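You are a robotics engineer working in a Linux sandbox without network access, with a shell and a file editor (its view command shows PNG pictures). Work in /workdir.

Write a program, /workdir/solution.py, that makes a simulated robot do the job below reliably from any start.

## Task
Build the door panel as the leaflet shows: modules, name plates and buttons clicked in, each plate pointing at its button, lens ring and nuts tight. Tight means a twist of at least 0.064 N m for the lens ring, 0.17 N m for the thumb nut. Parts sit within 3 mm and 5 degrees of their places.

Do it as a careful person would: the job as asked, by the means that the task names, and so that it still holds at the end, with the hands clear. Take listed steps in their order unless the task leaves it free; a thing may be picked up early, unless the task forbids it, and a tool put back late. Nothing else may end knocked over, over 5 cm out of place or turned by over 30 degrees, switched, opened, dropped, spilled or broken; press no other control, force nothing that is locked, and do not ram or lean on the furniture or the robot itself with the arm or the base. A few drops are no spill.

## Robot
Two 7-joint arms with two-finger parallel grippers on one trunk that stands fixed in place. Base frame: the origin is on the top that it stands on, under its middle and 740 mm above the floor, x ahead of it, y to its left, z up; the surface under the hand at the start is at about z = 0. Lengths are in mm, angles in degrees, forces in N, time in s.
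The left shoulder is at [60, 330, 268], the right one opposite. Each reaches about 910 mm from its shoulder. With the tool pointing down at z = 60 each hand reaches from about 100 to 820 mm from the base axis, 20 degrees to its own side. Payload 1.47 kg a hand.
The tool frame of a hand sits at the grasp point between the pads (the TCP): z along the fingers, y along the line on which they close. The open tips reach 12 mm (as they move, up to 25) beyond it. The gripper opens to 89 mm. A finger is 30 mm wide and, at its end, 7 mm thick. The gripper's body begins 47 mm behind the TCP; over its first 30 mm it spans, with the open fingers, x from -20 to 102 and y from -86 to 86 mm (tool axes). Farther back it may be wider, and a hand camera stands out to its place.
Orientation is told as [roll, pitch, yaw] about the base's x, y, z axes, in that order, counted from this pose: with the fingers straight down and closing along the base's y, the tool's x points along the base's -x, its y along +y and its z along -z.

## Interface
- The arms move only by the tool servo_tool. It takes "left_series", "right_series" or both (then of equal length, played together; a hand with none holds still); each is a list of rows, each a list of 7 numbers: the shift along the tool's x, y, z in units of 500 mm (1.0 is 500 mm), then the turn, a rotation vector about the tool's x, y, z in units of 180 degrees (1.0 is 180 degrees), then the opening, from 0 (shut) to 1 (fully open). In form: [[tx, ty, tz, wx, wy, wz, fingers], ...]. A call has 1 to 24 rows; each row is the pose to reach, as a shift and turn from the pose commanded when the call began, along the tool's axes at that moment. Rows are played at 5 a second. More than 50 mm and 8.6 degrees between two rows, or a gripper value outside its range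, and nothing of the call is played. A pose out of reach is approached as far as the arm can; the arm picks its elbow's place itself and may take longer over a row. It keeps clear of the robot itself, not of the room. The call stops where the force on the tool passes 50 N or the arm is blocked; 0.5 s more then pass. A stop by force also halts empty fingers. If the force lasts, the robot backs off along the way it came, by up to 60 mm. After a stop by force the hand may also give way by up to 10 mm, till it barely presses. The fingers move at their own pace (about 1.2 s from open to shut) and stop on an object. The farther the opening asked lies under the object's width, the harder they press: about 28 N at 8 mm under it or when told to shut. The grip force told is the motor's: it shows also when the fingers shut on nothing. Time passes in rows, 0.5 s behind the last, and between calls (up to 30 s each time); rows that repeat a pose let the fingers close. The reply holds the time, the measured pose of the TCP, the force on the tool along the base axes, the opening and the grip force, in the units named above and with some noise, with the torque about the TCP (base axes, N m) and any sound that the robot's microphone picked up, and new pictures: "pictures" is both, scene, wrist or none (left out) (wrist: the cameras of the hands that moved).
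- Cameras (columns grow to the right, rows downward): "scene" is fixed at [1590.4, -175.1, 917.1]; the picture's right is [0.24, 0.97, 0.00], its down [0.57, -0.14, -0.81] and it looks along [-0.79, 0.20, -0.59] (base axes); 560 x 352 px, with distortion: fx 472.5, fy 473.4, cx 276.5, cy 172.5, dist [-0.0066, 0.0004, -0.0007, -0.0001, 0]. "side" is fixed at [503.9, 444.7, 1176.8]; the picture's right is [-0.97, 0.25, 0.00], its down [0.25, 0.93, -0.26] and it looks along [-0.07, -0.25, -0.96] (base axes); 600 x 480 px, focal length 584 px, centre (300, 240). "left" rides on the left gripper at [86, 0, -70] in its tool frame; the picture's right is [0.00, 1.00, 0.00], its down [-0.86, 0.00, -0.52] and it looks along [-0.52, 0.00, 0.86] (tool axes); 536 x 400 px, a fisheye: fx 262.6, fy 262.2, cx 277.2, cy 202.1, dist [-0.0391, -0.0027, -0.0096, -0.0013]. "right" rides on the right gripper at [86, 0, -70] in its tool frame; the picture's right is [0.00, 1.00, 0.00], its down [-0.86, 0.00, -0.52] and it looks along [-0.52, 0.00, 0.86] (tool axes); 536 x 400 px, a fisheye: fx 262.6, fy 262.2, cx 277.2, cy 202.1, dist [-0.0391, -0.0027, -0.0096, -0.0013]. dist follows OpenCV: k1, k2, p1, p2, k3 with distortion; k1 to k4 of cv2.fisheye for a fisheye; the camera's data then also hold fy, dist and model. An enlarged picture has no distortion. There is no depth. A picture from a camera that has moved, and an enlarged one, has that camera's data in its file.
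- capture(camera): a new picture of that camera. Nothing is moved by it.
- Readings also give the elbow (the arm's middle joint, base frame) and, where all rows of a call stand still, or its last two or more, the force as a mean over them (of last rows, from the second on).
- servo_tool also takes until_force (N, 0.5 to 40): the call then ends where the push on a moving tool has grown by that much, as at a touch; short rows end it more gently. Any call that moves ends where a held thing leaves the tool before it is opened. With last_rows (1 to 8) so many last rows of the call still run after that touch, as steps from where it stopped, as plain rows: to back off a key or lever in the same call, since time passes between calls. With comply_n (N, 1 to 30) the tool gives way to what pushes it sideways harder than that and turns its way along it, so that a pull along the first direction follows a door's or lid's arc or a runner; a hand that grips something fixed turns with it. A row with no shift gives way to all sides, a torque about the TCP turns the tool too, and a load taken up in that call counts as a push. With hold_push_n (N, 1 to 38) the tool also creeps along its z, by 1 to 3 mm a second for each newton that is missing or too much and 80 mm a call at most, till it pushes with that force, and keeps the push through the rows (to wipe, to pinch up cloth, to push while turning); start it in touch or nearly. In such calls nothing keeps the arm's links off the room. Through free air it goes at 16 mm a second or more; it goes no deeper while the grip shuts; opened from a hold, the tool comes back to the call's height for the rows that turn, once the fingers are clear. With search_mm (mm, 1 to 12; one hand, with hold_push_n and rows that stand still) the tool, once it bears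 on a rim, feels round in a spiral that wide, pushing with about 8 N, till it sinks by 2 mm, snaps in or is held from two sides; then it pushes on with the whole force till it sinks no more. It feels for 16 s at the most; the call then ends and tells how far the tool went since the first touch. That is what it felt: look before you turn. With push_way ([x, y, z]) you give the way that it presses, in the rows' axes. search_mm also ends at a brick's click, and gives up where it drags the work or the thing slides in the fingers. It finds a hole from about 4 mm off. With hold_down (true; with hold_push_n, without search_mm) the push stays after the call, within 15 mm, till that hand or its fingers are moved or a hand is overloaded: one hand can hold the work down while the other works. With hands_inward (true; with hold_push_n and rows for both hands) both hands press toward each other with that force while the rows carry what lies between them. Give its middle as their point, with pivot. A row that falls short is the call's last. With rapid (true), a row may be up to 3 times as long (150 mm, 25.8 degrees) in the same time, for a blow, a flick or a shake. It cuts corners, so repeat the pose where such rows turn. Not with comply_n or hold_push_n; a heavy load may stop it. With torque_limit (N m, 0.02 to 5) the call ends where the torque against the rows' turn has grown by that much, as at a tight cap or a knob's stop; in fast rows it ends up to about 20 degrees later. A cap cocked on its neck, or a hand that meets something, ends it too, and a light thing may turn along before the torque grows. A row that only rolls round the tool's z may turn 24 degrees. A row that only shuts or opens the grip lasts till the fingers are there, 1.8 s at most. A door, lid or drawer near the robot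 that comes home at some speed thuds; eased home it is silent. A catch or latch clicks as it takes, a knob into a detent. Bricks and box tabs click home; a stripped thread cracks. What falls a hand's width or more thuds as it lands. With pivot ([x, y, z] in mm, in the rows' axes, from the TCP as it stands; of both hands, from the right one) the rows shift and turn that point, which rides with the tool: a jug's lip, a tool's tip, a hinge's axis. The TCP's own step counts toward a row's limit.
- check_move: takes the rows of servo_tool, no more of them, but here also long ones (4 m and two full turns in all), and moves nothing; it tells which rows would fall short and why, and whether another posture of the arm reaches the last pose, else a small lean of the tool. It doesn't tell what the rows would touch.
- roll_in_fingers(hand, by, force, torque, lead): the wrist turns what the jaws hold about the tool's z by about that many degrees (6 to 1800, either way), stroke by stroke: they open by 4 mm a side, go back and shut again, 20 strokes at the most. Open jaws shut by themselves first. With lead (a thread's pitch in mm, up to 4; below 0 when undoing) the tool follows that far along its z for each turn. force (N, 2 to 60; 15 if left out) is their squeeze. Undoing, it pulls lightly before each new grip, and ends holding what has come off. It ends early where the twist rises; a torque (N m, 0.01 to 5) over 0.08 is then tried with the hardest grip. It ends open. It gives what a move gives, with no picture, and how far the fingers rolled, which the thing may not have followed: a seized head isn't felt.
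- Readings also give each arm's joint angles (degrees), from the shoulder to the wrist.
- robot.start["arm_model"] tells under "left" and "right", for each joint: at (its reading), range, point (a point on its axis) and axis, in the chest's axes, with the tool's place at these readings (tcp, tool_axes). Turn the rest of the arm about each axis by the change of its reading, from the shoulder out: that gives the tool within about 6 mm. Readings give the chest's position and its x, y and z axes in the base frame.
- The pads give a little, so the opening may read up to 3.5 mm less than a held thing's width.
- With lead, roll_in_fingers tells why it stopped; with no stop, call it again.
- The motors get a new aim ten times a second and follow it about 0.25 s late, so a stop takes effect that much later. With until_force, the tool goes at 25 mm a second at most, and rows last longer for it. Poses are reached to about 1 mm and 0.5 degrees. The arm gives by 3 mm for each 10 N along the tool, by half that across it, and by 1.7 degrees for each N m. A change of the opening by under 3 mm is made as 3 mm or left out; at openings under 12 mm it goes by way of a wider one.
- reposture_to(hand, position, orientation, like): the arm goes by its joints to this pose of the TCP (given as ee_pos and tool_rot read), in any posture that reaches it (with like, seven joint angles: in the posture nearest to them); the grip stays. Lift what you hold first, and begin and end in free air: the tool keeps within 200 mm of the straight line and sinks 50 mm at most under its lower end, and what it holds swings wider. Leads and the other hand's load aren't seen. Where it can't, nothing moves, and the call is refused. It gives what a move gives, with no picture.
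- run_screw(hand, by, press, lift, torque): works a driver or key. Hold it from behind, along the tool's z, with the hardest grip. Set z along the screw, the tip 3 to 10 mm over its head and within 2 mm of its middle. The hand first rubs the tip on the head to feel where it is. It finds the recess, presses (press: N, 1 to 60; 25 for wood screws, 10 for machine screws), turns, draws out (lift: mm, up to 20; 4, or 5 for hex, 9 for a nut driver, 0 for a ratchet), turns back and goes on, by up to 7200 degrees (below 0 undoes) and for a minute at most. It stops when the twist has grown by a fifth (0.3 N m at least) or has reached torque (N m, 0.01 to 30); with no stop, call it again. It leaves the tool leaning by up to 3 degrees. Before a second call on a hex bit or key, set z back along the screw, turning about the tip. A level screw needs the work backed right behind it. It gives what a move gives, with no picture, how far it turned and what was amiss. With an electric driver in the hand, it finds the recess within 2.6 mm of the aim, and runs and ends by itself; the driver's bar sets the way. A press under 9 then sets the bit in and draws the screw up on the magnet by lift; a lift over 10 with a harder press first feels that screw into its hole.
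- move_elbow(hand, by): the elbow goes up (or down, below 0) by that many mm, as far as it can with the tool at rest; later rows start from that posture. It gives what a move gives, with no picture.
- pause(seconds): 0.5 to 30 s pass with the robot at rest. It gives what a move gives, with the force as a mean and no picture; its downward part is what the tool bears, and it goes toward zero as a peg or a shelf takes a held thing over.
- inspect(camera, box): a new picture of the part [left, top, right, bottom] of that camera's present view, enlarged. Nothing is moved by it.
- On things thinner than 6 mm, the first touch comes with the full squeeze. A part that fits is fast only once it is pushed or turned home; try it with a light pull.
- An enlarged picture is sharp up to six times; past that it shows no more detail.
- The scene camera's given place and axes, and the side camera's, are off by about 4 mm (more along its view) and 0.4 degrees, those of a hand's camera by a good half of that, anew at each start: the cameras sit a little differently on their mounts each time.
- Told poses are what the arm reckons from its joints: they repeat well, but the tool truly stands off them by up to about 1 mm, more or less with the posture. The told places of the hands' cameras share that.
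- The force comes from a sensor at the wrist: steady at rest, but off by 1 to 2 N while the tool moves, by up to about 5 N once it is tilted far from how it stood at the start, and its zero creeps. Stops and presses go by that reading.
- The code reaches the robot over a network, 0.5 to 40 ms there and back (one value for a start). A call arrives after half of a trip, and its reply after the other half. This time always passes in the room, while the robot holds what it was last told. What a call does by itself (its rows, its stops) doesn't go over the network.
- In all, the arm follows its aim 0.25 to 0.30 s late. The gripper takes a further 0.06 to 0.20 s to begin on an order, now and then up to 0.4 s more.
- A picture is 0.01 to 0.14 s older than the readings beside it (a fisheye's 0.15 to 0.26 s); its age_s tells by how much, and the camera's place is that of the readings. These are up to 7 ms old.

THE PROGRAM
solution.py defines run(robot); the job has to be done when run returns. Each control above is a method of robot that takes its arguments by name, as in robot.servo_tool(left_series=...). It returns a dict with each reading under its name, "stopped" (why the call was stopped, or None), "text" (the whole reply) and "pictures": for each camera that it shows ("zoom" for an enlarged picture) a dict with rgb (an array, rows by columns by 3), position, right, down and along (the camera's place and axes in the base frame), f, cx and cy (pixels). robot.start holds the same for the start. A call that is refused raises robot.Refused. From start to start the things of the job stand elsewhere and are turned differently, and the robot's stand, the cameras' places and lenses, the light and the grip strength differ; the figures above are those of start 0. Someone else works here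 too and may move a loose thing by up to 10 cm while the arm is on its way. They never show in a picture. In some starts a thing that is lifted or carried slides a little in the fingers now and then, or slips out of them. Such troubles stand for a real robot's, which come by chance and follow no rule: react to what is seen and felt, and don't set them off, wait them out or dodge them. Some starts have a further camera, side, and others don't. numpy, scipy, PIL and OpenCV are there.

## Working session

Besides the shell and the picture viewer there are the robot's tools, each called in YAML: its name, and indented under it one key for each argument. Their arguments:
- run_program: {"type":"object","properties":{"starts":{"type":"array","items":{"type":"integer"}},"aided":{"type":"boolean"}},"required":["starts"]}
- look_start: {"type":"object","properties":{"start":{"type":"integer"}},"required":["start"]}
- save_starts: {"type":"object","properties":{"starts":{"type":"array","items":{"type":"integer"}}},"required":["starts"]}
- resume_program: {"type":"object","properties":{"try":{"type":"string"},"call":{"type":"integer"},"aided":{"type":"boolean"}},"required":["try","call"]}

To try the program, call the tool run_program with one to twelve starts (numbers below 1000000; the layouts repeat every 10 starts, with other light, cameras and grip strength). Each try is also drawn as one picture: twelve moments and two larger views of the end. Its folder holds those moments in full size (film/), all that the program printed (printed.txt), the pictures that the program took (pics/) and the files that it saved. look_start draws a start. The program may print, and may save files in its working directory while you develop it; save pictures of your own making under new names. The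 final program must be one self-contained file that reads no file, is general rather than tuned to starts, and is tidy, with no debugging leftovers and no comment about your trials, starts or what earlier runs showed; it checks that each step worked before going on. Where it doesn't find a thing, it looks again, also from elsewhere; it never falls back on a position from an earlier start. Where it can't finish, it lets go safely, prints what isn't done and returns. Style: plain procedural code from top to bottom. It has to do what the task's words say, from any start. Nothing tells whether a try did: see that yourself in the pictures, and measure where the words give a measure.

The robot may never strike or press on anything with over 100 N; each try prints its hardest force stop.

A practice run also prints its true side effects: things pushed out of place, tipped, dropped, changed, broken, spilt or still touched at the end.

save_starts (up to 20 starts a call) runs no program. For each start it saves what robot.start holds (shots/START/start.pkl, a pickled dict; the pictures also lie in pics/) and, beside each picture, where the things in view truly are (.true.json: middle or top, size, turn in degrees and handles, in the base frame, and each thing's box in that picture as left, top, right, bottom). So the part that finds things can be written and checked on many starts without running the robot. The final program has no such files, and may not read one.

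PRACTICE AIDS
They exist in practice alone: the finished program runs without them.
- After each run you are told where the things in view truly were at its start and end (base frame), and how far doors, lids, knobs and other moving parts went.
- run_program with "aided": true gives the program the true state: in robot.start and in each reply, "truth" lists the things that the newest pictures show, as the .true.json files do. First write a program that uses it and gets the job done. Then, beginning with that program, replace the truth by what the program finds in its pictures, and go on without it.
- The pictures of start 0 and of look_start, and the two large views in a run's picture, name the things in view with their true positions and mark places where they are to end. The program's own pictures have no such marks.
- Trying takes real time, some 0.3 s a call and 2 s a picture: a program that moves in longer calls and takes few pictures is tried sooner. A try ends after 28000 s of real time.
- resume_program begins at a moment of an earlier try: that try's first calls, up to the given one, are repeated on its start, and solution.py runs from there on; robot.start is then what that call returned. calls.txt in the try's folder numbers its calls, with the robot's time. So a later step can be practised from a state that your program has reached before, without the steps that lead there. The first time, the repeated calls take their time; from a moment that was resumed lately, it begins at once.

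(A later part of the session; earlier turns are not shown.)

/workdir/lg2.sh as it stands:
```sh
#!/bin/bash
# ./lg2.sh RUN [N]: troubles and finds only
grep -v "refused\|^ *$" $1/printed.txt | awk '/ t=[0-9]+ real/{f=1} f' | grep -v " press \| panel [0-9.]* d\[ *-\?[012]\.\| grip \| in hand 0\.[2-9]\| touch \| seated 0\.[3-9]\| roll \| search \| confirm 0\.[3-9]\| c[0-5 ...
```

```bash
cd /workdir && cat src/i_plan.py
```

```text
# ---------------------------------------------------------------- planning how to hold a part
# A pinch is a box in the part's frame, the axis across which the fingers close on it, the depth
# to which the pads should cover it, and a cost. A hold is the tool's pose in the part's frame.

PINCHES = {kind: [(limits, 1, 9, 0), (limits, 0, 9, 0)] for kind, half in (("camera", 25.9), ("speaker", 22), ("reader", 18))
           for limits in [(-half, half, -27, 27, 0, 29.4)]} | dict(
    plate=[((-9, 9, -15, 8, 0, 15), 0, 6, 0), ((-2, 2, -15, 15, 0, 15), 1, 8, 3), ((-9, 9, -15, 8, 0, 15), 2, 8, 1)],
    block=[((-16, 16, -28, 28, 0, 20), 0, 7, 0), ((-25, 16, -42, 42, 0, 20), 1, 7, 4)],
    rail=[((-70, 70, 4, 7, 11, 30), 1, 12, 0), ((-70, 70, -7, 7, 0, 10.2), 2, 8, 0)],
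    ring=[((-1, 1, -14.5, 14.5, 0, 11), 1, 8, 0)], button=[((-1, 1, -8, 8, 0.5, 15), 1, 7, 0)],
    nut=[((-1, 1, -11.5, 11.5, 4.8, 14.9), 1, 9, 0)])
STEEPEST = 62


def opening_for(width, extra):
    return int(np.clip(round(width + extra), 7 + extra, FULL_GAP))


def pinch_groups(pinch, middle, sides=(1, -1)):
    """The holds of a pinch, in groups that differ only in where the pads lie: width, holds, and a cost for each."""
    (limits, axis, depth, extra), groups = pinch, []
    for side, angle in product(sides, range(0, 360, 15)):
        low, high = np.reshape(limits, (3, 2)).T
        width, across, lines = high[axis] - low[axis], side * np.eye(3)[axis], np.linspace(low, high, 41)[1::2].T
        lines[axis] = (low + high)[axis] / 2
        face = np.stack(np.meshgrid(*(np.unique(line) for line in lines)), -1).reshape(-1, 3)
        ahead = apply(pose(turn=angle * across), -UP if axis < 2 else vec(0, 1, 0))
        frame = pose_of_axes(np.cross(across, ahead), across, ahead, face.mean(0))
        x, _, z = apply(inverse(frame), face).T
        asides = np.linspace(-1, 1, 9) * np.clip(np.abs(x).max(), 12, 48)
        aside, tip = np.array(list(product(asides, z.min() + vec(3.5, 4.5, 5.5, 7, 8.5, 10, 12, 15, 19, 24)))).T
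        covered = (np.abs(x - aside[:, None]) < 13.5) & (z < tip[:, None]) & (z > tip[:, None] - 30)
        spans = np.delete(high - low, axis)
        cover = covered.mean(1) * spans.prod() / (depth * min(spans[0], 27))
        pressed = covered @ face / np.maximum(covered.sum(1), 1)[:, None]
        cost = extra + 5 * np.maximum(1 - cover, 0) ** 1.5 + np.abs(aside) / 12 + length(pressed - middle) / 25
        holds, firm = frame @ pose(np.c_[aside, 0 * tip, tip - tip_reach(width)]), cover > 0.35
        groups.append(dict(width=round(width), holds=holds[firm], cost=cost[firm], frame=frame,
                           coaxial=((aside == 0) & (angle == 0))[firm]))
    return [group for group in groups if len(group["cost"])]


@lru_cache(maxsize=None)
def hold_groups(kind):
    sides = (1, -1) if PERIOD[kind] else (1,)
    return [group for pinch in PINCHES[kind] for group in pinch_groups(pinch, SHAPES[kind]["middle"], sides)]


def rough_groups(thing):
    """Holds across a part's outline as it lies, for where its faces can't be got at. They may turn it."""
    groups = []
    for frame in inverse(thing["pose"]) @ panel()["pose"] @ spin(np.arange(0, 180, 15)):
        corners = apply(inverse(frame), thing["form"]["corners"])
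        low, high = corners.min(0), corners.max(0)
        if np.all((high - low)[:2] < (100, thing["form"]["size"].min() + 20)):
            pinch = (np.c_[low, high], 1, min(11, high[2] - low[2]), (high[1] - low[1]) / 10)
            groups += [dict(group, holds=frame @ group["holds"], frame=frame @ group["frame"])
                       for group in pinch_groups(pinch, (low + high) / 2)]
    return groups


def alike(kind, T):
    """The poses in which a part looks the same as in this one; a round part has its y level in the first."""
    return T @ spin(np.arange(0, 360, PERIOD[kind]) if PERIOD[kind] else np.arange(0, 360, 18) + heading(T[2]))


def backed(T, distance):
    return T @ pose((0, 0, -distance))


def hover(T):
    """Where the tool waits before it goes in to this pose, or after it has come out."""
    return lifted(backed(T, 30), 50)


def turn_costs(hand, groups, poses):
    """For each group of holds and each pose of the part, what the tool's lean and the arm's posture cost."""
    tools = poses @ np.array([group["holds"][np.argmin(group["cost"])] for group in groups])[:, None]
    lean = angle_between(tools[..., :3, 2], -UP)
    cost, fair = np.full(lean.shape, np.inf), lean < STEEPEST
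    cost[fair] = (lean[fair] / 30) ** 2 + np.maximum(*(best_posture(hand, T)[1] for T in (tools[fair], hover(tools[fair]))))
    return cost


def room_costs(thing, group, T, extra):
    """For each hold of a group, what it costs to be close to other things while the part is in this pose."""
    narrow, wide = group["width"], opening_for(group["width"], extra)
    form, room = hand_shape(narrow, wide), np.full(len(group["holds"]), 4.0)
    free = clearance(hand_shape(min(narrow + 4, wide), wide), group["holds"], [dict(thing, pose=pose())], 4) > 0.9
    for tools in (backed(T @ group["holds"], distance) for distance in (0, 15, 30)):
        room[free] = np.minimum(room[free], clearance(form, tools[free], resting(thing), 4))
        free &= room > 0.6
    return np.where(free, 0.25 * (4 - room) ** 1.5, np.inf)


def reluctance(thing, hand, tools):
    """What it costs to use a hand that has been tried on this part, and more so if it is turned the same way."""
    return sum(0.7 + 3 * (length(turn_of(tools @ inverse(T))) < 25) for tried, T in thing["tried"] if tried == hand)


def plan_move(thing, goals, extras, worst, coaxial=False, hands=HANDS, rough=False):
    """The cheapest way for one hand to take a part and bring it to one of the goals, or None.

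    extras are further costs of the goals. With coaxial, the tool's z must lie on the part's axis.
    """
    groups = [group for group in hold_groups(thing["kind"]) if group["coaxial"].any() or not coaxial]
    starts, choices, best = alike(thing["kind"], thing["pose"]), [], None
    if rough:
        groups, starts = rough_groups(thing), thing["pose"][None]
    for hand in hands if groups else ():
        frames = starts @ np.array([group["frame"] for group in groups])[:, None]
        taking = turn_costs(hand, groups, starts) + reluctance(thing, hand, frames)
        useful = np.flatnonzero(taking.min(1) < worst)
        if len(useful):
            setting = turn_costs(hand, [groups[k] for k in useful], goals) + extras
            total = taking[useful, :, None] + setting[:, None] + [[[groups[k]["cost"].min()]] for k in useful]
            choices += [(total[k, i, j], hand, useful[k], i, j) for k, i, j in np.argwhere(total < worst)]
    at_start = lru_cache(maxsize=None)(lambda k, i: room_costs(thing, groups[k], starts[i], 10))
    at_goal = lru_cache(maxsize=None)(lambda k, j: room_costs(thing, groups[k], goals[j], 6))
    for least, hand, k, i, j in sorted(choices):
        if least > (best["cost"] - 0.7 if best else worst) or at_start.cache_info().misses + at_goal.cache_info().misses > 500:
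            break
        cost = least - groups[k]["cost"].min() + np.where(groups[k]["coaxial"] | (not coaxial), groups[k]["cost"], np.inf)
        cost = cost + at_start(k, i)
        cost = cost + at_goal(k, j) if cost.min() < worst else cost
        if cost.min() < (best["cost"] if best else worst):
            best = dict(cost=cost.min(), thing=thing, hand=hand, width=groups[k]["width"], start=starts[i], goal=goals[j],
                        hold=groups[k]["holds"][np.argmin(cost)], rough=rough)
    return best


def cheapest(plans):
    return min(filter(None, plans), key=lambda plan: plan["cost"], default=None)


def rest_of(thing):
    """How far, in degrees, the way that a part lies is from upright."""
    tilts = angle_between(np.array(RESTS[thing["kind"]], float), UP)
    return tilts[np.argmin(np.abs(tilts - angle_between(thing["pose"][:3, 2], UP)))]


def righting_costs(form, poses):
    """What it will cost to take a part from each pose, with the tool leaning toward the part's own top."""
    tops = poses[:, :3, 2]
    tools = pose(apply(poses, form["middle"]), 45 * np.cross(UP, tops)) @ spin(heading(tops))
    return np.minimum(8, np.min([best_posture(hand, tools @ spin(turn) @ DOWN)[1] for hand in HANDS for turn in (0, 180)], 0))


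def spare_poses(thing, tilt):
    """Poses to put a part down in at a few free and handy spots, at most this far from upright, and their costs."""
    form, reach = thing["form"], min(length(thing["form"]["size"][:2]) / 2, 50)
    spots = np.array(list(product(range(-320, 321, 40), range(-215, 0, 25), [0])), float)
    spots = spots[np.abs(mat_rim(spots)) > reach + 4]
    spots = panel()["pose"] @ pose(spots - MAT_TOP * (mat_rim(spots) > 0)[:, None] * UP)
    costs = length(spots[:, :3, 3] - 0.6 * centre(panel()) - 0.4 * centre(thing)) / 200
    costs -= clearance(shape([cylinder(0, 0, reach, 1, 30, 15)]), spots, screens(thing), 50) / 15
    spare, poses, extras = 9 * (tilt < rest_of(thing)), [], []  # turning a part over needs room below it
    for _ in range(3):
        k = np.argmin(costs)
        for up, yaw in product(RESTS[thing["kind"]], range(0, 360, 20)):
            if angle_between(vec(*up), UP) < tilt + 1:
                poses.append(spots[k] @ lying(form, up, yaw, spare))
                extras.append(costs[k] / 2 + angle_between(vec(*up), UP) / 15)
        costs[length(spots[:, :3, 3] - spots[k, :3, 3]) < 110] = np.inf
    poses = np.array(poses)
    extras += righting_costs(form, poses) * (np.abs(poses[:, 2, 2]) < 0.7)
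    rims = mat_rim(apply(inverse(panel()["pose"]) @ poses, form["corners"]))
    free = (clearance(form, poses, screens(thing)) > 10) & ((rims.max(1) < 0) | (rims.min(1) > 3))
    same = np.abs(inverse(thing["pose"]) @ poses - pose()).dot((60, 60, 60, 1)).max(1) < 80
    return poses[free], (extras - extras.min() + 4 * same)[free]


def plan_set_down(thing):
    """A move that leaves a part more upright, or else at a handier spot; or None."""
    rest = rest_of(thing)
    for tilt, rough in sorted({(max(rest - 40, 0), False), (rest, False), (rest, True)}):
        plan = plan_move(thing, *spare_poses(thing, tilt), 18 + tilt / 15, rough=rough)
        if plan:
            return plan
    return None


def neighbours(thing):
    """The loose parts that lie close to a part."""
    return [other for other in resting(thing, panel()) if other["kind"] in RESTS and not other["done"]
            and clearance(thing["form"], thing["pose"][None], [other])[0] < 15]


def plan_drag(thing):
    """The hand and the tool poses between which its shut fingers, set on a part, drag it into the open; or None."""
    fingers, form, corners = hand_shape(0, 0), thing["form"], corners_of(thing)
    top = top_of(corners)[corners[:, 2] > corners[:, 2].max() - 2].mean(0) - UP
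    way, lean, turn = np.array(list(product(range(0, 360, 30), (12, 24, 36), range(0, 360, 30))), float).T
    starts = spin(way) @ pose(turn=np.outer(lean, (0, 1, 0))) @ spin(turn) @ DOWN
    tips = apply(starts, fingers["corners"])
    lowest = tips[..., 2:] < tips[..., 2:].min(1, keepdims=True) + 1
    starts, shifts = pose(top - np.sum(tips * lowest, 1) / lowest.sum(1)) @ starts, pose(60 * spin(way)[:, :3, 0])
    ends, dragged = shifts @ starts, shifts @ thing["pose"]
    room = np.min([clearance(fingers, T, resting(thing), 12) for T in (backed(starts, 30), starts, (starts + ends) / 2, ends)], 0)
    cost = (lean / 20 + (turn % 90 > 0) + length(dragged[:, :3, 3] - centre(panel())) / 40 - room / 3
            - clearance(form, dragged, screens(thing), 70) / 8
            - 14 * (shifts[:, :3, 3] @ thing["pose"][:3, 2] < -45))  # a pull toward its foot may stand a fallen part up
    free = np.flatnonzero((room > 2) & (clearance(form, lifted(dragged, 2), resting(thing)) > 0))
    plans = [(cost[k] + best_posture(hand, np.array([starts[k], ends[k]]))[1].max(), hand, k)
             for k in sorted(free, key=cost.__getitem__)[:40] for hand in HANDS]
    least, hand, k = min(plans, default=(np.inf, None, None))
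    return (hand, starts[k], ends[k]) if least < np.inf else None
```

```bash
cd /workdir && for s in 123 127 128; do echo == $s; ./lg2.sh runs/038_start$s 400 | tail -42; done
```

```text
== 123
 1086 button 0.56 d[ 569.5 -193.6 7.5] r[ -0. 0. 135.] 
button: DROPPED at [150. 31. 69.]
 1253 tumbled 0.47 d[259.7 48.2 37.2] r[ -0.7 0.7 -89.9] 
rail: DROPPED at [-30. -13. 71.]
 1361 rail 0.45 d[462.7 -24.7 15. ] r[-85.4 33.4 -33.4] 
 1423 rail 0.41 d[462.4 -24.4 15. ] r[-85.5 33.2 -33.2] 
 1484 rail 0.43 d[462.6 -24.5 15. ] r[-85.5 33.3 -33.3] 
 1544 rail 0.42 d[462.4 -24.4 15. ] r[-85.4 33.3 -33.3] 
 1605 rail 0.41 d[462.6 -24.5 15. ] r[-85.5 33.3 -33.3] 
rail: no hand can take the rail
 1663 rail 0.40 d[462.6 -24.4 15. ] r[-85.4 33.4 -33.4] 
 1725 rail 0.40 d[462.3 -24.3 15. ] r[-85.5 33.2 -33.2] 
 1788 rail 0.36 d[462.7 -24.4 15. ] r[-85.5 33.3 -33.3] 
 1850 rail 0.34 d[462.2 -24.2 15. ] r[-85.5 33.2 -33.2] 
rail: no hand can take the rail
 1910 rail 0.41 d[462.5 -24.2 15. ] r[-85.4 33.4 -33.4] 
 1972 rail 0.41 d[462.6 -24.2 15. ] r[-85.5 33.3 -33.3] 
 2033 rail 0.40 d[462.5 -24.1 15. ] r[-85.4 33.4 -33.4] 
 2093 rail 0.42 d[462.7 -24.4 15. ] r[-85.4 33.3 -33.3] 
rail: no hand can take the rail
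 2154 rail 0.34 d[462.3 -24.2 15. ] r[-85.5 33.3 -33.3] 
 2215 rail 0.34 d[462.6 -23.7 15. ] r[-85.4 33.4 -33.4] 
 2278 rail 0.35 d[462.7 -23.7 15. ] r[-85.5 33.3 -33.3] 
 2338 rail 0.37 d[462.4 -24. 15. ] r[-85.5 33.3 -33.3] 
rail: no hand can take the rail
 2399 rail 0.43 d[463.3 -24.1 15. ] r[-85.5 33.3 -33.3] 
 2460 rail 0.40 d[462.4 -23.9 15. ] r[-85.5 33.3 -33.3] 
 2520 rail 0.39 d[462.4 -24. 15. ] r[-85.4 33.4 -33.4] 
 2581 rail 0.38 d[462.5 -24.1 15. ] r[-85.5 33.2 -33.2] 
rail: no hand can take the rail
 2643 rail 0.44 d[463.2 -24.1 15. ] r[-85.5 33.3 -33.3] 
 2705 rail 0.38 d[462.5 -24.1 15. ] r[-85.5 33.3 -33.3] 
 2767 rail 0.44 d[463.5 -24.1 15. ] r[-85.4 33.4 -33.4] 
 2828 rail 0.41 d[463.1 -24.1 15. ] r[-85.5 33.2 -33.2] 
rail: no hand can take the rail
 2892 rail 0.45 d[463.4 -23.8 15. ] r[-85.4 33.4 -33.4] 
 2949 rail 0.43 d[463.6 -24.3 15. ] r[-85.4 33.4 -33.4] 
 3010 rail 0.41 d[463. -24.1 15. ] r[-85.4 33.3 -33.3] 
 3069 rail 0.44 d[463.3 -23.7 15. ] r[-85.4 33.4 -33.4] 
rail: no hand can take the rail
Giving up: no hand can take the rail. Parts not in place: rail, block, block, nut, nut
end 3082.2 real 5384 done 11
== 127
drops at [0, 3, 7, 8, 10, 13]
camera: DROPPED at [-87. 8. 70.]
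 416 tumbled 0.39 d[485.8 -59.7 54.3] r[ 97.3 -17. 76.7] 
camera t=416 right c10.3 w54 A[ 29 527 84 25 33 -88] B[ 28 635 51 -57 -18 -73]
 475 camera 0.64 d[647.1 -59.7 8. ] r[ -0. -0. -45.2] 
camera: the left hand finds no free way
ring: DROPPED at [-17. 13. 68.]
 838 tumbled 0.55 d[423.6 -19.4 49.8] r[ -0.7 -1.3 149.4] 
white plate: the fingers did not close on the white plate
 992 white plate 0.62 d[103.7 51.8 0. ] r[-0. 0. 33.7] 
 1001 confirm 0.28 d[ 0.2 -0.1 -0. ] r[ 0. -0. 0.3] 
white plate: the fingers met something on the way to the white plate
button: DROPPED at [91. 42. 77.]
 1245 button 0.58 d[256.2 -47.6 -0.5] r[ -0. 0. 135.] 
button: DROPPED at [69. 29. 71.]
 1351 button 0.48 d[327.2 13.3 23. ] r[ -69.1 -166.2 0. ] 
button t=1393 left c12.7 w16 A[-50 415 38 0 0 96] B[ -25 694 30 0 0 -100]
button t=1419 left c17.0 w16 A[-24 685 33 -36 -27 127] B[-34 730 38 -42 -15 -71]
 1472 button 0.46 d[660.8 -93. 15.9] r[ 56.4 -76.6 56.4] 
button t=1472 right c8.6 w16 A[ 20 632 39 36 -27 53] B[ 17 575 39 28 -36 -142]
 1528 button 0.52 d[ 622.7 -140.5 7.5] r[ 0. 0. 135.1] 
rail: DROPPED at [-6. 16. 80.]
 1626 rail 0.42 d[391.5 -66.4 15.2] r[ -35.2 -104.1 107. ] 
rail: the fingers met something on the way to the rail
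rail t=1680 left c8.9 w10 A[-51 518 43 -2 0 13] B[-43 463 243 -33 -31 43]
rail: the fingers met something on the way to the rail
rail t=1701 right c8.9 w10 A[ 38 420 43 0 1 104] B[ 43 463 243 33 -31 -43]
rail: the fingers met something on the way to the rail
rail t=1722 left c12.7 w10 A[-51 518 43 -2 0 13] B[-43 463 243 -33 -31 43]
rail: the fingers met something on the way to the rail
rail t=1743 right c12.7 w10 A[ 38 420 43 0 1 104] B[ 43 463 243 33 -31 -43]
rail: the fingers met something on the way to the rail
rail t=1764 left c16.4 w10 A[-51 518 43 -1 0 13] B[-43 463 243 -33 -31 43]
rail: the fingers met something on the way to the rail
rail t=1785 right c16.4 w10 A[ 38 420 43 0 1 104] B[ 43 463 243 33 -31 -43]
rail: the fingers met something on the way to the rail
rail t=1806 right c19.9 w10 A[ 38 420 43 0 1 -76] B[ 14 580 42 0 0 81]
rail: the fingers met something on the way to the rail
Giving up: the fingers met something on the way to the rail. Parts not in place: rail, block, block, nut, nut
end 1826.7 real 3636 done 11
== 128
button t=1486 left c12.7 w16 A[-30 555 39 -33 30 48] B[-24 607 31 39 -23 59]
 1560 button 0.57 d[633.3 96.5 -0.5] r[ -0. 0. 135.] 
rail t=1646 left c11.4 w10 A[-27 794 34 -9 -29 162] B[-39 496 243 -52 0 27]
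rail: DROPPED at [105. -25. 78.]
 1762 rail 0.39 d[404. 103.1 15. ] r[-85.8 32.1 -32.1] 
 1832 rail 0.38 d[404. 102.7 15. ] r[-85.7 32.3 -32.3] 
 1907 rail 0.38 d[403.8 102.8 15. ] r[-85.8 32.2 -32.2] 
 1969 rail 0.37 d[403.2 101.1 15. ] r[-85.6 32.7 -32.7] 
 2036 rail 0.37 d[403.1 101.1 15. ] r[-85.6 32.7 -32.7] 
rail: no hand can take the rail
 2108 rail 0.38 d[402.9 100.9 15. ] r[-85.6 32.7 -32.7] 
 2166 rail 0.36 d[402.7 100.3 15. ] r[-85.5 33. -33. ] 
 2231 rail 0.38 d[402.4 100.3 15. ] r[-85.5 33.1 -33.1] 
 2291 rail 0.41 d[402.3 99.8 15. ] r[-85.4 33.4 -33.4] 
rail: no hand can take the rail
 2355 rail 0.40 d[402.1 99.3 15. ] r[-85.4 33.5 -33.5] 
 2443 rail 0.41 d[401.7 98.2 15. ] r[-85.4 33.5 -33.5] 
 2509 rail 0.42 d[401.7 98.5 15. ] r[-85.3 33.8 -33.8] 
 2572 rail 0.42 d[401.8 97.7 15. ] r[-85.4 33.7 -33.7] 
rail: no hand can take the rail
 2638 rail 0.40 d[401.2 97.5 15. ] r[-85.2 34.1 -34.1] 
 2696 rail 0.41 d[401. 97.4 16.9] r[-88. 34.7 -34.1] 
 2782 rail 0.33 d[401.5 96.9 15. ] r[-85.2 34.2 -34.2] 
 2850 rail 0.39 d[401.5 97.2 15. ] r[-85.2 34.3 -34.3] 
rail: no hand can take the rail
 2922 rail 0.41 d[400.7 96.8 15. ] r[-85.2 34.3 -34.3] 
 2996 rail 0.37 d[400.2 96.3 15. ] r[-85.1 34.6 -34.6] 
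 3052 rail 0.39 d[400.6 96. 15. ] r[-85.1 34.7 -34.7] 
 3117 rail 0.39 d[400.3 96. 15. ] r[-85. 34.8 -34.8] 
rail: no hand can take the rail
 3177 rail 0.38 d[400.6 95. 15. ] r[-85. 34.8 -34.8] 
 3244 rail 0.39 d[399.8 94.9 15. ] r[-85. 34.9 -34.9] 
 3316 rail 0.39 d[400.2 95.6 15. ] r[-85. 35. -35.] 
 3374 rail 0.38 d[400.3 95.5 15. ] r[-84.9 35.1 -35.1] 
rail: no hand can take the rail
 3434 rail 0.36 d[400.3 95. 15. ] r[-85. 35. -35.] 
 3545 rail 0.37 d[400. 94.8 15. ] r[-84.9 35.3 -35.3] 
 3599 rail 0.38 d[399.9 94.6 15. ] r[-84.9 35.3 -35.3] 
 3664 rail 0.37 d[399.8 94.8 15. ] r[-84.8 35.5 -35.5] 
rail: no hand can take the rail
Giving up: no hand can take the rail. Parts not in place: rail, block, block, nut, nut
end 3684.8 real 5844 done 11
```

```bash
cd /workdir && ls runs/038_start123 runs/038_start123/film | head -40; cat src/b_models.py
```

```text
runs/038_start123:
calls.txt
checks.pkl
film
film.png
pics
printed.txt
shots.pkl
solution.py
things.pkl

runs/038_start123/film:
00_0s.png
01_47s.png
02_129s.png
03_253s.png
04_421s.png
05_665s.png
06_1029s.png
07_1267s.png
08_1562s.png
09_1939s.png
10_2679s.png
11_3082s.png


# ---------------------------------------------------------------- shapes
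# A body is a list of edge samples and a list of convex solids. An edge sample is a row: point,
# tangent, the normals of the two faces that meet there, polarity (1: brighter on the left,
# -1: darker, 0: unknown), whether it shows only as a contour, and weight.

def edge(a, b, normal, other, polarity=0, contour=0, weight=1.0, step=2.5):
    a, b = np.asarray(a, float), np.asarray(b, float)
    count = max(1, round(length(b - a) / step))
    return [[*(a + (b - a) * (k + 0.5) / count), *unit(b - a), *normal, *other, polarity, contour, weight]
            for k in range(count)]


def circle(x, y, z, radius, polarity=0, wall=False, facing=1, weight=1.0):
    """A level circle: the rim of a cylinder's wall, or else a mark or a hole."""
    outs = spin(np.linspace(0, 360, max(12, round(2.8 * radius)), endpoint=False))[:, :3, 0]
    return [[*(vec(x, y, z) + radius * out), *np.cross(UP, out), *(facing * UP), *(out if wall else facing * UP),
             polarity, 0, weight] for out in outs]


def rectangle(x0, x1, y0, y1):
    return [(x0, y0), (x1, y0), (x1, y1), (x0, y1)]


def outline(corners, z, polarity=0, weight=1.0, step=2.5):
    return [row for a, b in zip(corners, corners[1:] + corners[:1])
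            for row in edge((*a, z), (*b, z), UP, UP, polarity, 0, weight, step)]


def solid(corners, z0, z1):
    """A convex prism as its planes (normal, offset) and its corner points."""
    a = np.array([(*c, 0) for c in corners], float)
    normals = unit(np.cross(np.roll(a, -1, 0) - a, UP))
    planes = np.r_[np.c_[normals, np.sum(normals * a, 1)], [[0, 0, 1, z1], [0, 0, -1, -z0]]]
    return dict(planes=planes, corners=np.r_[a + z0 * UP, a + z1 * UP])


def prism(corners, z0, z1, bevel=0.0, step=2.5):
    body = solid(corners, z0, z1)
    rows, count, inset = [], len(corners), bevel / 2
    for k in range(count):
        a, b = vec(*corners[k], 0), vec(*corners[(k + 1) % count], 0)
        normal, before = body["planes"][k, :3], body["planes"][(k - 1) % count, :3]
        for z, face in ((z1 - inset, UP), (z0 + inset, -UP)):
            shift = z * UP - inset * normal
            rows += edge(a + shift, b + shift, face, normal, step=step)
        a = a - inset * (normal + before)
        rows += edge(a + z0 * UP, a + z1 * UP, normal, before, step=step)
    return rows, [body]


def box(x0, x1, y0, y1, z0, z1, bevel=0.0, step=2.5):
    return prism(rectangle(x0, x1, y0, y1), z0, z1, bevel, step)


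def post(x, y, radius, z0, z1):
    return solid([(x, y) + radius * out for out in spin(np.arange(0, 360, 30))[:, :2, 0]], z0, z1)


def cylinder(x, y, radius, z0, z1, step=2.5):
    rows = circle(x, y, z1, radius, wall=True) + circle(x, y, z0, radius, wall=True, facing=-1)
    outs = spin(np.arange(0, 361, 10))[:, :3, 0]
    for a, b in zip(outs, outs[1:]):
        foot = vec(x, y, 0) + radius * unit(a + b)
        rows += edge(foot + z0 * UP, foot + z1 * UP, a, b, contour=1, step=step)
    return rows, [post(x, y, radius, z0, z1)]


def moved(body, T):
    rows, R = np.array(body[0]), T[:3, :3]
    rows[:, :12] = np.c_[apply(T, rows[:, :3]), (rows[:, 3:12].reshape(-1, 3) @ R.T).reshape(-1, 9)]
    return list(rows), [dict(corners=apply(T, s["corners"]), planes=np.c_[
        s["planes"][:, :3] @ R.T, s["planes"][:, 3] + s["planes"][:, :3] @ R.T @ T[:3, 3]]) for s in body[1]]


def shape(bodies, marks=(), extra=()):
    """Bodies joined, with marks that only show and extra solids that only take room."""
    solids = [s for _, group in bodies for s in group] + list(extra)
    rims = np.array([row for rows, _ in bodies for row in rows])
    corners = np.concatenate([s["corners"] for s in solids])
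    low, high, cores = corners.min(0), corners.max(0), [s["corners"].mean(0) for s in solids]
    return dict(edges=np.array([*rims, *marks]), solids=solids, corners=corners, middle=(low + high) / 2,
                size=high - low, points=np.r_[corners, cores, rims[rims[:, 13] == 0, :3][::2]])


def distance(solids, points):
    """How far each point is from the solids, negative inside: exact for boxes, else rather less."""
    result = np.inf
    for s in solids:
        over = points @ s["planes"][:, :3].T - s["planes"][:, 3]
        far = over.max(-1)
        result = np.minimum(result, np.where(far > 0, length(np.maximum(over, 0)), far) if over.shape[-1] == 6 else far)
    return result


def tip_reach(gap):
    """How far the finger tips reach beyond the TCP."""
    return np.interp(gap, (0, 15, 30, 50, 70, 89), (24.7, 25.6, 25.3, 23.3, 18.9, 12.6))


@lru_cache(maxsize=None)
def hand_shape(narrow, wide):
    """The room that a hand takes while its fingers go between two openings."""
    tip, bodies = tip_reach(narrow), []
    for side, (half, near, far, front, back) in product((-1, 1), FINGER):
        ys = sorted((side * (narrow / 2 + near), side * (wide / 2 + far)))
        bodies.append(box(-half, half, *ys, tip - back, tip - front, step=2.5 if front < 20 else 8))
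    return shape(bodies + [box(*limits, step=10) for limits in HAND_BODY] + [prism(HAND_SECTION, -165, -80, step=10)])


def module_shape(half, bodies, marks):
    return shape([box(-half, half, -27, 27, 0, 29.4)] + bodies, marks)


FINGER = ((15.8, 0, 7, 0, 40), (8.5, 7, 14.5, 7, 40), (15, 3, 19, 40, 75), (10, 19, 48, 52, 100))
HAND_BODY = ((-25, 30, -54, 54, -80, -47), (-56, -39, -17, 17, -123, -82), (39, 110, -16, 16, -125, -66))
HAND_SECTION = [(39, -32), (39, 32), (18, 54), (-18, 54), (-39, 32), (-39, -32), (-18, -54), (18, -54)]

MAT_TOP, PANEL_TOP = 8.0, 30.0
BAYS = {"camera": -101.0, "speaker": -49.0, "reader": -5.0}
ROWS = {"white": 38.0, "yellow": 72.0, "green": 106.0}
PLATE_Y, BUTTON_Y, RAIL_Y, PIN_X, PIN_Y, STUD_X = -10.9, 17.1, 35.0, 90.0, 34.5, 144.0
PINS = list(product((-PIN_X, PIN_X), (-PIN_Y, PIN_Y)))
FRAMES = [rectangle(x - 9.5, x + 9.5, PLATE_Y - 15.7, PLATE_Y + 15.7) for x in ROWS.values()]

SHAPES = {
    "camera": module_shape(25.9, [cylinder(0, 0, 9.5, 29.4, 35)], circle(0, 0, 36, 5.8, -1, weight=2) + [
        row for x, y in product((-19, 19), (-20, 20)) for row in circle(x, y, 30, 1.9, 1)]),
    "speaker": module_shape(22, [], [
        row for x in range(-15, 16, 5) for row in outline(rectangle(x - 1.1, x + 1.1, -19, 19), 30.3, -1, step=5)]),
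    "reader": module_shape(18, [], [
        row for r in (3.9, 7.9, 11.9) for row in circle(0, 0, 30, r, -1) + circle(0, 0, 30, r + 1.2, 1)]),
    "ring": shape([cylinder(0, 0, 14.5, 0, 11)],
                  circle(0, 0, 11, 10.5, weight=1.5) + circle(0, 0, 0, 10.5, facing=-1, weight=1.5)),
    "plate": shape([box(-9, 9, -15, 15, 0, 5.9, 0.2), prism([(-9, -15), (9, -15), (9, 8), (0, 15), (-9, 8)], 5.9, 15)]),
    "button": shape([cylinder(0, 0, 7.95, 0.5, 15)],
                    circle(0, 0, 16.1, 4.95) + circle(0, 0, 16.1, 5.9) + circle(0, 0, 16.1, 6.9, weight=0.5)),
    "rail": shape([box(-127, 127, -7, 7, 0, 10.2, 0.6, 5), box(-117, 117, 4, 7, 10.2, 30.1, 0.7, 5)],
                  [row for x in (-PIN_X, PIN_X) for row in circle(x, -0.5, 10, 3.25, -1, weight=3)
                   + circle(x, -0.5, 0, 3.25, 1, facing=-1, weight=3)]),
    "block": shape([box(-16, 16, -42, 42, 0, 20, 0.4), box(-25.2, -16, 29, 42, 10.3, 20, 0.3),
                    box(-25.2, -16, -42, -29, 10.3, 20, 0.3)],
                   circle(0, 0, 20, 3.7, -1, weight=2) + circle(0, 0, 0, 3.7, 1, facing=-1, weight=2)),
    "nut": shape([cylinder(0, 0, 11.5, 4.8, 14.9), cylinder(0, 0, 7.1, 0, 4.8)], circle(0, 0, 0, 3.2, 1, facing=-1),
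                 [post(0, 0, 5, 14, 16)]),
    "panel": shape([box(-159.6, 159.6, -42.2, 42.2, 0, PANEL_TOP, 0.5, 4)],
                   outline(rectangle(-128.9, 128.9, -28.75, 28.75), PANEL_TOP, -1, step=4)
                   + [row for x in ROWS.values() for row in circle(x, BUTTON_Y, 36, 8.75, -1, weight=2)
                      + circle(x, BUTTON_Y, 36, 10.2, 1, weight=2)]
                   + [row for corners in FRAMES for row in outline(corners, 35.1, -1, 0.5)]
                   + [row for x, y in PINS for row in circle(x, y, 38, 1.2, 1)]
                   + [row for x in (-STUD_X, STUD_X) for row in cylinder(x, 0, 2.95, 32, 58)[0] if row[13]],
                   [solid(rectangle(26, 118, -29, 28), PANEL_TOP, 35.3)]
                   + [solid(rectangle(x - 19, x + 19, -51, 51), 0, 16) for x in (-151, 151)]
                   + [post(x, y, 2.5, PANEL_TOP, 38) for x, y in PINS]
                   + [post(x, 0, 3, PANEL_TOP, 60) for x in (-STUD_X, STUD_X)]),
    "mat": shape([box(-400, 400, -185, 85, -MAT_TOP, 0, step=10)]),
    "leaflet": shape([box(-210, 210, 0, 302, -3, 0, step=8),
                      moved(box(-210, 210, 0, 190, -4, 0, step=8), pose((0, 0, -2), (-60, 0, 0)))],
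                     outline(rectangle(8.8, 192.8, 21.8, 70.4), 0, -1, step=5)
                     + outline(rectangle(-201, 0, 8.8, 96.4), 0, weight=0.5, step=8)
                     + outline(rectangle(-101, 101, 96.4, 184.8), 0, weight=0.5, step=8)),
    "table": shape([box(-2000, 2000, -2000, 2000, -200, 0, step=4000)]),
    "trunk": shape([box(-130, 58, -27, 27, 60, 90, step=5), cylinder(0, 0, 50, 0, 60, 100),
                    moved(box(-17, 17, -18, 18, 0, 800, step=15), pose((-21, 0, 80), (0, -12, 0)))]),
    "column": shape([cylinder(0, 0, 64, 0, 15, 100), cylinder(0, 0, 50, 15, 330, 400),
                     box(-115, -45, -30, 30, 0, 110, step=20)]),
}
# A rail's long edges look much the same either way round: its ends and holes have to tell.
SHAPES["rail"]["edges"][:, 14] = np.where(np.abs(SHAPES["rail"]["edges"][:, 3]) > 0.999, 0.3, 2.5)
SHAPES["station"] = shape([(SHAPES[kind]["edges"], SHAPES[kind]["solids"]) for kind in ("panel", "mat")])

# For each kind: the turn about its z after which it looks the same (0: round), and the directions
# in its frame that can point up when it lies on a top.
SIDES = [(1, 0, 0), (0, 1, 0)]
PERIOD = dict(camera=180, speaker=180, reader=180, ring=0, plate=360, button=0, rail=360, block=360, nut=0, panel=360)
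RESTS = dict.fromkeys(BAYS, [UP, -UP] + SIDES) | dict(
    ring=[UP, SIDES[0]], button=[UP, -UP, SIDES[0]], nut=[UP, -UP, SIDES[0]], panel=[UP],
    plate=[UP, -UP, (-1, 0, 0)] + SIDES, block=[UP, -UP, (-1, 0, 0)] + SIDES, rail=[UP, (0, -1, 0), (0, 0.87, -0.49)])
LARGE, SMALL = (*BAYS, "rail", "block"), ("ring", "plate", "button", "nut")
```

```bash
cd /workdir && cat shot.py; cat t60.py; cat x/drop.py; cat x/full.py; cat x/dbg.py
```

```text
#!/usr/bin/env python3
# ./shot.py RUN t0 t1 [tagpart] : montage of the shots in that span, with known things drawn
import sys,cv2,pickle,numpy as np
S=pickle.load(open(sys.argv[1]+'/shots.pkl','rb')); spans=[a.split(':') for a in sys.argv[2:]]
c=[(i,s) for i,s in enumerate(S) if any(float(a[0])<=s['time']<=float(a[1]) and (len(a)<3 or a[2] in s['tag']) for a in spans)][:12]
print([(i,s['tag'].split('<')[0],s['hand'][0],round(s['time'])) for i,s in c]); w=400 if len(c)>6 else 500; n=4 if len(c)>6 else 3
ims=[cv2.putText(cv2.resize(cv2.imdecode(s['rgb'],1)[...,::-1],(w,w)).copy(),f"{i} {s['time']:.0f}",(5,20),0,.7,(0,0,255),2) for i,s in c]
ims+=[ims[0]*0]*(-len(ims)%n); cv2.imwrite('v/a.png',np.vstack([np.hstack(ims[k:k+n]) for k in range(0,len(ims),n)]))
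# general search for a tumbled part, offline
from dev import *
import time,sys,re
def load(d,idx):
    L,g=lib(); S=pickle.load(open(d+'/shots.pkl','rb')); start=int(re.search(r'start(\d+)',d)[1])
    class R: pass
    R.start=pickle.load(open(f'shots/{start%10}/start.pkl','rb')); g['begin'](R); V=[]
    for i in idx:
        p=dict(S[i],rgb=cv2.imdecode(S[i]['rgb'],1)); T=np.eye(4); T[:3,3],T[:3,:3]=p['pose']; L.MOUNT[p['hand']]=p['mount']
        V.append(L.make_view(p,p['hand'],T,p['gap']))
    L.THINGS.clear()
    for n,k,T,h in S[idx[0]]['things']: L.add_thing(n,k,T)
    return L,g,V
if __name__=='__main__':
    for d in('runs/036_start97','runs/036_start98'):
        S=pickle.load(open(d+'/shots.pkl','rb')); print([i for i,s in enumerate(S) if 'find_on_panel' in s['tag']][:14])


DROP = {}
_set_in = set_in
def set_in(hand, seat):
    if not DROP:
        rng = np.random.default_rng(int(STATE["robot"].start["pictures"]["scene"]["rgb"].sum())); first = rng.choice([0, 3, 7, 10])
        DROP.update(rng=rng, steps={k for k in range(first, 16) if rng.random() < 0.3 + first / 30}); print("drops at", sorted(DROP["steps"]))
    step, rng, thing = 16 - len(steps_left()), DROP["rng"], held(hand)
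    if step in DROP["steps"]:
        DROP["steps"].discard(step)
        T = panel()["pose"] @ seat; T = turned_about(T, T[:3, 3], UP * rng.uniform(-40, 40))
        T[:3, 3] = apply(panel()["pose"], (np.clip(seat[0, 3] + rng.uniform(-110, 110), -150, 150), rng.uniform(-45, 45), rng.uniform(68, 82)))
        go(hand, T @ thing["hold"])
        thing.update(hand=None, lost=True); set_fingers(hand, opening_for(thing["width"], 6)); order("pause", seconds=1.0)
        raise Trouble(f"DROPPED at {apply(inverse(panel()['pose']), T[:3, 3]).round()}")
    return _set_in(hand, seat)

_run = run
def run(robot):
    try: _run(robot)
    finally:
        dump(); print(" " * 3000); print("end", STATE["time"], "real", round(time.time() - T0), "done", sum(t["done"] for t in THINGS))


# ================= development only
import pickle, time
SHOTS = []
T0 = time.time()
_make_view = make_view
def make_view(picture, hand, T, g):
    v = _make_view(picture, hand, T, g)
    import inspect as _i
    tag = "<".join(f.function for f in _i.stack()[2:5])
    SHOTS.append(dict(picture, rgb=cv2.imencode('.png', picture['rgb'])[1], tag=tag, hand=hand, pose=(T[:3, 3], T[:3, :3]), gap=g, mount=MOUNT[hand].copy(), joints=STATE[hand + "_joint angles"],
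                      time=STATE["time"], truth=STATE.get("truth"), things=[(t["name"], t["kind"], t["pose"].copy(), t["hand"]) for t in THINGS]))
    v["index"] = len(SHOTS) - 1
    return v
def dump():
    pickle.dump(SHOTS, open('shots.pkl', 'wb'))
    pickle.dump(([(t["name"], t["kind"], t["pose"]) for t in THINGS], MOUNT), open('things.pkl', 'wb'))
np.set_printoptions(suppress=True, linewidth=200)
_order = order
def order(control, **arguments):
    r = _order(control, **arguments)
    if r["stopped"] and not any(k in str(r["stopped"]) for k in ("as much as was asked", "left the tool", "it sank", "rose to the torque")): print("!! STOP", STATE["time"], control, {k: v for k, v in arguments.items() if "series" not in k}, extra(r)[:300], STATE["left_wrist_force"], STATE["right_wrist_force"])
    if "leant" in r["text"]: print("!! LEANT", control, extra(r), STATE["left_joint angles"], STATE["right_joint angles"])
    return r
def extra(r): return " | ".join(l for l in r["text"].split("\n") if l and not l.startswith(("left_", "right_", "time", "chest", "left joints", "right joints")))
def st(h, tag=""):
    r = STATE
    print(f"{tag} t={r['time']} real={time.time()-T0:.0f} p={r[h+'_ee_pos']} rpy={r[h+'_tool_rot']} F={r[h+'_wrist_force']} T={r[h+'_ft_torque']} gap={r[h+'_finger_gap']} q={r[h+'_joint angles']}", extra(r))
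def show(T): return f"{T[:3,3].round(2)} yaw {heading(T[:3,0]):.2f} tilt {angle_between(T[:3,2],UP):.2f}"

_in_reach = in_reach
def in_reach(hand, poses):
    ok = _in_reach(hand, poses)
    if not ok:
        q = joints_of(hand)
        for T in poses: q = solve(hand, T[None], q, np.ones(7), 4)[0]
        t = STATE["text"]; print("   refused:", hand, len(poses), t[t.find("(row"):][:85].replace("\n", " "), joints_of(hand)[0].round(), q[0].round(), polar(hand, poses[-1]).round())
    return ok

_reposture = reposture
def reposture(h, T, q):
    q0 = joints_of(h)[0]
    try: _reposture(h, T, q)
    except Trouble: print("   reposture REFUSED", h, q0.round()[:3], q.round()[:3], bool(held(h)), T[2, 3].round()); raise
    if np.abs(joints_of(h)[0] - q).max() > 15: print("   reposture off", h, q0.round()[:3], q.round()[:3], joints_of(h)[0].round()[:3], bool(held(h)))
def note(tag, thing, value, T):
    print(f"   {STATE['time']:.0f} {tag} {value:.2f} d{T[:3,3].round(1)} r{turn_of(T).round(1)}", brief() if tag in ("touch", "search", "press", "roll") else "")
def brief():
    t = extra(STATE)
    for a, b in (("the force on the tool changed by as much as was asked", "TOUCH"), ("stopped in ", ""), ("the twist at the wrist rose to the torque asked for", "TIGHT")): t = t.replace(a, b)
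    import re
    return re.sub(r"hardest press of base[^|]*\|?|the (left|right) tool went |stops so far[^|]*\|?|; the commanded[^|]*|\((left|right) hand\)", "", t)[:130] + f" F{max((STATE[h + '_wrist_force'] for h in HANDS), key=length)}"
def say(p):
    h = p["hand"]; A, B = p["start"] @ p["hold"], p["goal"] @ p["hold"]
    print(f"{p['thing']['name']} t={STATE['time']:.0f} real={time.time()-T0:.0f} {h} c{p['cost']:.1f} w{p['width']} tip{apply(p['hold'], (0, 0, tip_reach(p['width']))).round(1)} A{polar(h, A).round().astype(int)} B{polar(h, B).round().astype(int)}")

CHECKS = []
def checkpoint(tag):
    CHECKS.append(dict(tag=tag, time=STATE["time"], things=[{k: v for k, v in t.items() if k != "form"} for t in THINGS], mount=dict(MOUNT), arm=ARM, opening=dict(OPENING),
                       lens={h: dict(l, rgb=l["rgb"].shape) for h, l in LENS.items()}))
    CHECKS[-1] = pickle.loads(pickle.dumps(CHECKS[-1])); pickle.dump(CHECKS, open('checks.pkl', 'wb'))
def restore(robot, c):
    STATE.update(robot.start, robot=robot, clicks=0, rounds=1); ARM.update(c["arm"]); MOUNT.update(c["mount"]); OPENING.update(c["opening"])
    LENS.update({h: dict(l, rgb=np.zeros(l["rgb"], np.uint8)) for h, l in c["lens"].items()})
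    THINGS[:] = [dict(dict(tried=[]), **t, form=SHAPES[t["kind"]]) for t in c["things"]]
    for h in HANDS:
        home = from_polar(h, PARKED[h][0]); ARM[h].update(home=home, parked=posture(h, home[None], PARKED[h][1])[0])
    order("pause", seconds=0.5)
_install = install
def install(name, *a):
    checkpoint(name); return _install(name, *a)
```

View /workdir/runs/038_start123/film/11_3082s.png

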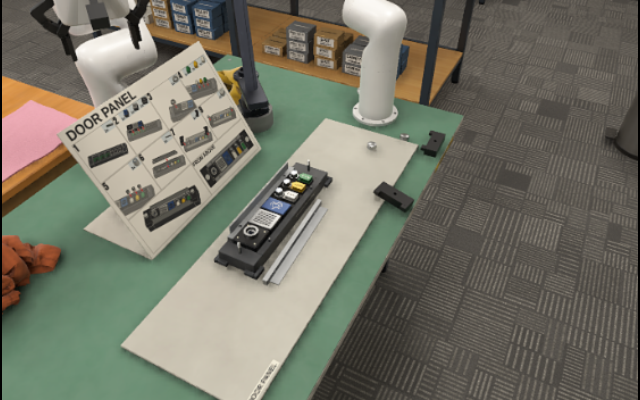

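```bash
cd /workdir && ./lg.py runs/038_start126 | grep -n "button" | head -50
```

```text
9:   278 button 0.57 d[180.1 207.8 7.5] r[ 0. 0. 135.]
10:   278 button 0.53 d[283.4 105.8 7.5] r[ -0. 0. -44.8]
11:   278 button 0.52 d[240.7 148.3 7.5] r[ -0. 0. -44.9]
31:button t=847 right c0.5 w16 A[ 77 551 41 0 0 -67] B[ 40 425 72 0 0 5] +S
32:button t=890 right c1.2 w16 A[ 63 490 42 0 0 -7] B[ 45 423 74 0 0 0]
33:button: DROPPED at [-15. 17. 80.]
35:button t=1072 right c2.4 w16 A[ 69 511 43 0 0 65] B[ 45 423 75 0 0 0] +S
36:button t=1153 left c19.1 w20 A[-50 470 74 -15 3 80] B[-21 372 43 -20 13 -45]
39:   1228 button 0.53 d[397.7 183.7 7.5] r[ 0. 0. 134.9]
40:button t=1228 right c1.9 w16 A[ 57 615 42 0 0 27] B[ 49 425 74 0 0 -4] +S
```

```bash
cd /workdir && awk '/button t=847/{f=1} f' runs/038_start126/printed.txt | grep -v "refused\|^ *$" | sed -E 's/ +/ /g' | cut -c1-170 | head -60
```

```text
button t=847 real=2020 right c0.5 w16 tip[-0. 0. 7.6] A[ 77 551 41 0 0 -67] B[ 40 425 72 0 0 5]
 852 confirm 0.53 d[ 1.3 -0.1 0. ] r[ 0. -0. 0.] 
 858 grip 0.00 d[-0.2 0.4 0.1] r[-0.1 0.1 0.3] 
 863 in hand 0.44 d[ 0. -0. -0.] r[ 0. -0.1 -0. ] 
 863 panel 0.52 d[ 0.7 -0.3 0.7] r[ 0. 0. -0.1] 
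 866 touch 0.00 d[-0.4 -0.3 4.3] r[-0.1 0.2 -0.2] row 7 : TOUCH F[0.6, -0.3, 0.4]
 876 search 0.00 d[ 0.1 0.7 -0.1] r[-0.9 2. 0.3] since the first touch: [-0.3, -1.7, -4.2] | row 2 : it sank and bears again, or is held from two sides F[0.0, 1.0, 1.8]
 880 panel 0.52 d[ 0.8 -0.4 0.6] r[ 0. 0. -0.1] 
 880 seated 0.47 d[-0. 0. 1.9] r[-0.1 -0. -0. ] 
 883 press 0.00 d[-0.2 0.2 -2.1] r[-0.1 -0.1 -0.1] F[0.4, 0.6, 0.0]
 884 press 0.00 d[-0.4 -0.1 -1.8] r[-0.1 0.2 0.3] F[0.5, 0.4, 5.6]
 884 press 0.00 d[-0.4 0.1 -1.7] r[-0.1 0.5 0.3] F[-0.4, 1.0, 10.5]
 886 press 0.00 d[-0.5 -0.1 -1.6] r[-0.2 0.8 0.3] F[0.7, 0.4, 15.0]
 886 press 0.00 d[-0.5 -0.1 -1.6] r[-0.2 1. 0.3] F[0.0, 0.7, 18.5]
 887 press 0.00 d[-0.8 -0.4 -1.4] r[-0.2 1.2 0.3] F[-0.2, -0.1, 23.4]
 888 press 1.00 d[-1. -0.4 -0.6] r[-0.2 1.2 0.3] heard: snap F[-0.3, -1.0, 27.6]
button t=890 real=2107 right c1.2 w16 tip[-0. 0. 9.1] A[ 63 490 42 0 0 -7] B[ 45 423 74 0 0 0]
 902 confirm 0.56 d[ 1.2 -0.5 0. ] r[ 0. -0. 0.] 
 907 grip 0.00 d[ 0.3 -0.2 -0.2] r[ 0.1 -0.2 0.1] 
button: DROPPED at [-15. 17. 80.]
 1072 tumbled 0.33 d[363.2 -32.8 50.7] r[ 88.6 -131.7 -35.3] 
button t=1072 real=2480 right c2.4 w16 tip[-0. 0. 10.1] A[ 69 511 43 0 0 65] B[ 45 423 75 0 0 0]
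 1116 confirm 0.57 d[ 0.4 -0.4 0. ] r[ 0. -0. 0.] 
 1121 grip 0.00 d[-0.2 0.5 -0.1] r[-0.2 0. -0.3] 
 1127 in hand 0.46 d[-0.1 -0. -0. ] r[-0. 0.1 -0. ] 
 1127 panel 0.54 d[ 0.5 -0.4 0.8] r[ 0. -0. -0.] 
 1133 touch 0.00 d[-0.6 -0. 4.4] r[-0.1 0.2 0.4] row 7 : TOUCH F[-0.1, -0.6, 0.2]
 1142 search 0.00 d[ 0.9 0.7 -0. ] r[-0.8 0.6 1. ] since the first touch: [-0.2, -1.9, -4.6] | row 2 : it sank and bears again, or is held from two sides F[0.4, 0.4, 1.3]
 1146 panel 0.56 d[ 0.5 -0.3 0.7] r[ 0. 0. -0.] 
 1146 seated 0.49 d[0.1 0.1 1.1] r[-0.2 0.3 0. ] 
 1148 press 0.00 d[-0.9 -0.4 -1.7] r[-0.1 -0.1 0.1] F[0.1, 0.2, 2.4]
 1149 press 0.00 d[-0.7 -0.3 -1.6] r[-0.1 -0. 0.1] F[-0.5, 0.4, 6.2]
 1150 press 0.00 d[-0.9 -0.3 -1.5] r[-0.1 0.4 0.1] F[-0.3, 0.7, 11.1]
 1151 press 1.00 d[-1.2 -0.6 -0.6] r[-0.1 0.5 0.1] heard: snap F[-0.5, 0.2, 14.6]
button t=1153 real=2778 left c19.1 w20 tip[1.4 3.6 3.6] A[-50 470 74 -15 3 80] B[-21 372 43 -20 13 -45]
 1200 grip -4.00 d[ 0.1 0.3 -0.2] r[-0. 0.1 0.3] 
 1205 in hand 0.16 d[ 0.2 0.4 -1.2] r[-0.1 -0.2 -0.1] 
 1228 button 0.53 d[397.7 183.7 7.5] r[ 0. 0. 134.9] 
button t=1228 real=2882 right c1.9 w16 tip[-0. 0. 9.1] A[ 57 615 42 0 0 27] B[ 49 425 74 0 0 -4]
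 1252 confirm 0.53 d[ 1.6 -0.1 0. ] r[ 0. -0. 0.1] 
 1256 grip -0.30 d[-0.3 -0.1 0.1] r[-0.3 0. -0.1] 
 1261 in hand 0.50 d[-0.1 -0.1 -0. ] r[-0. -0.1 -0. ] 
 1261 panel 0.51 d[ 0.5 -0.7 1. ] r[-0. 0. -0.] 
 1264 touch 0.00 d[-0.5 0. 4.4] r[-0.2 0.3 0.2] row 8 : TOUCH F[0.2, -0.2, 0.8]
 1277 search 0.00 d[ 1.7 0.6 -0.5] r[0.2 1.1 0.1] since the first touch: [-1.6, -2.4, -4.7] | row 2 : it sank and bears again, or is held from two sides F[1.6, 0.7, 1.5]
 1282 panel 0.54 d[ 0.8 -0.2 0.8] r[-0. 0. 0.] 
 1282 seated 0.51 d[ 0.1 -0. 1.2] r[0.2 0.3 0. ] 
 1284 press 0.00 d[-1.1 -0.2 -2. ] r[ 0.1 -0. -0.1] F[0.0, -0.6, 0.0]
 1285 press 0.00 d[-0.9 0.1 -1.8] r[ 0.1 0.3 -0.1] F[0.0, 0.6, 4.9]
 1286 press 0.00 d[-0.8 -0. -1.6] r[ 0.1 0.6 -0. ] F[1.2, -0.5, 9.9]
 1287 press 0.00 d[-0.6 -0.2 -1.5] r[ 0.1 0.8 -0.1] F[0.3, -0.5, 15.0]
 1288 press 1.00 d[-1. -0.1 -0.5] r[ 0.2 0.9 -0.1] heard: snap F[-0.5, 0.2, 19.3]
rail t=1289 real=2965 left c0.4 w3 tip[ 0. 5.5 17.5] A[-33 694 52 0 0 -43] B[-43 541 80 0 0 -1]
 1303 confirm 0.54 d[ 0.9 1.4 -0. ] r[ 0. -0.1 -0.2] 
 1308 grip -0.10 d[ 0.2 0. -0.3] r[-0.2 0. -0.1] 
 1313 in hand 0.50 d[-0.1 -0.1 0. ] r[-0. 0.2 -0.1] 
 1313 panel 0.41 d[ 1.1 -0.1 0.4] r[-0. 0. 0.] 
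 1319 touch 0.00 d[ 0.7 -0. 0.9] r[0.1 0.1 0.1] row 10 : TOUCH F[0.1, -0.9, 0.2]
 1323 panel 0.45 d[ 1.1 -0.4 0.7] r[-0. 0. -0.] 
 1323 seated 0.49 d[ 0.1 0.2 -0.1] r[-0.1 -0.2 0. ] 
```

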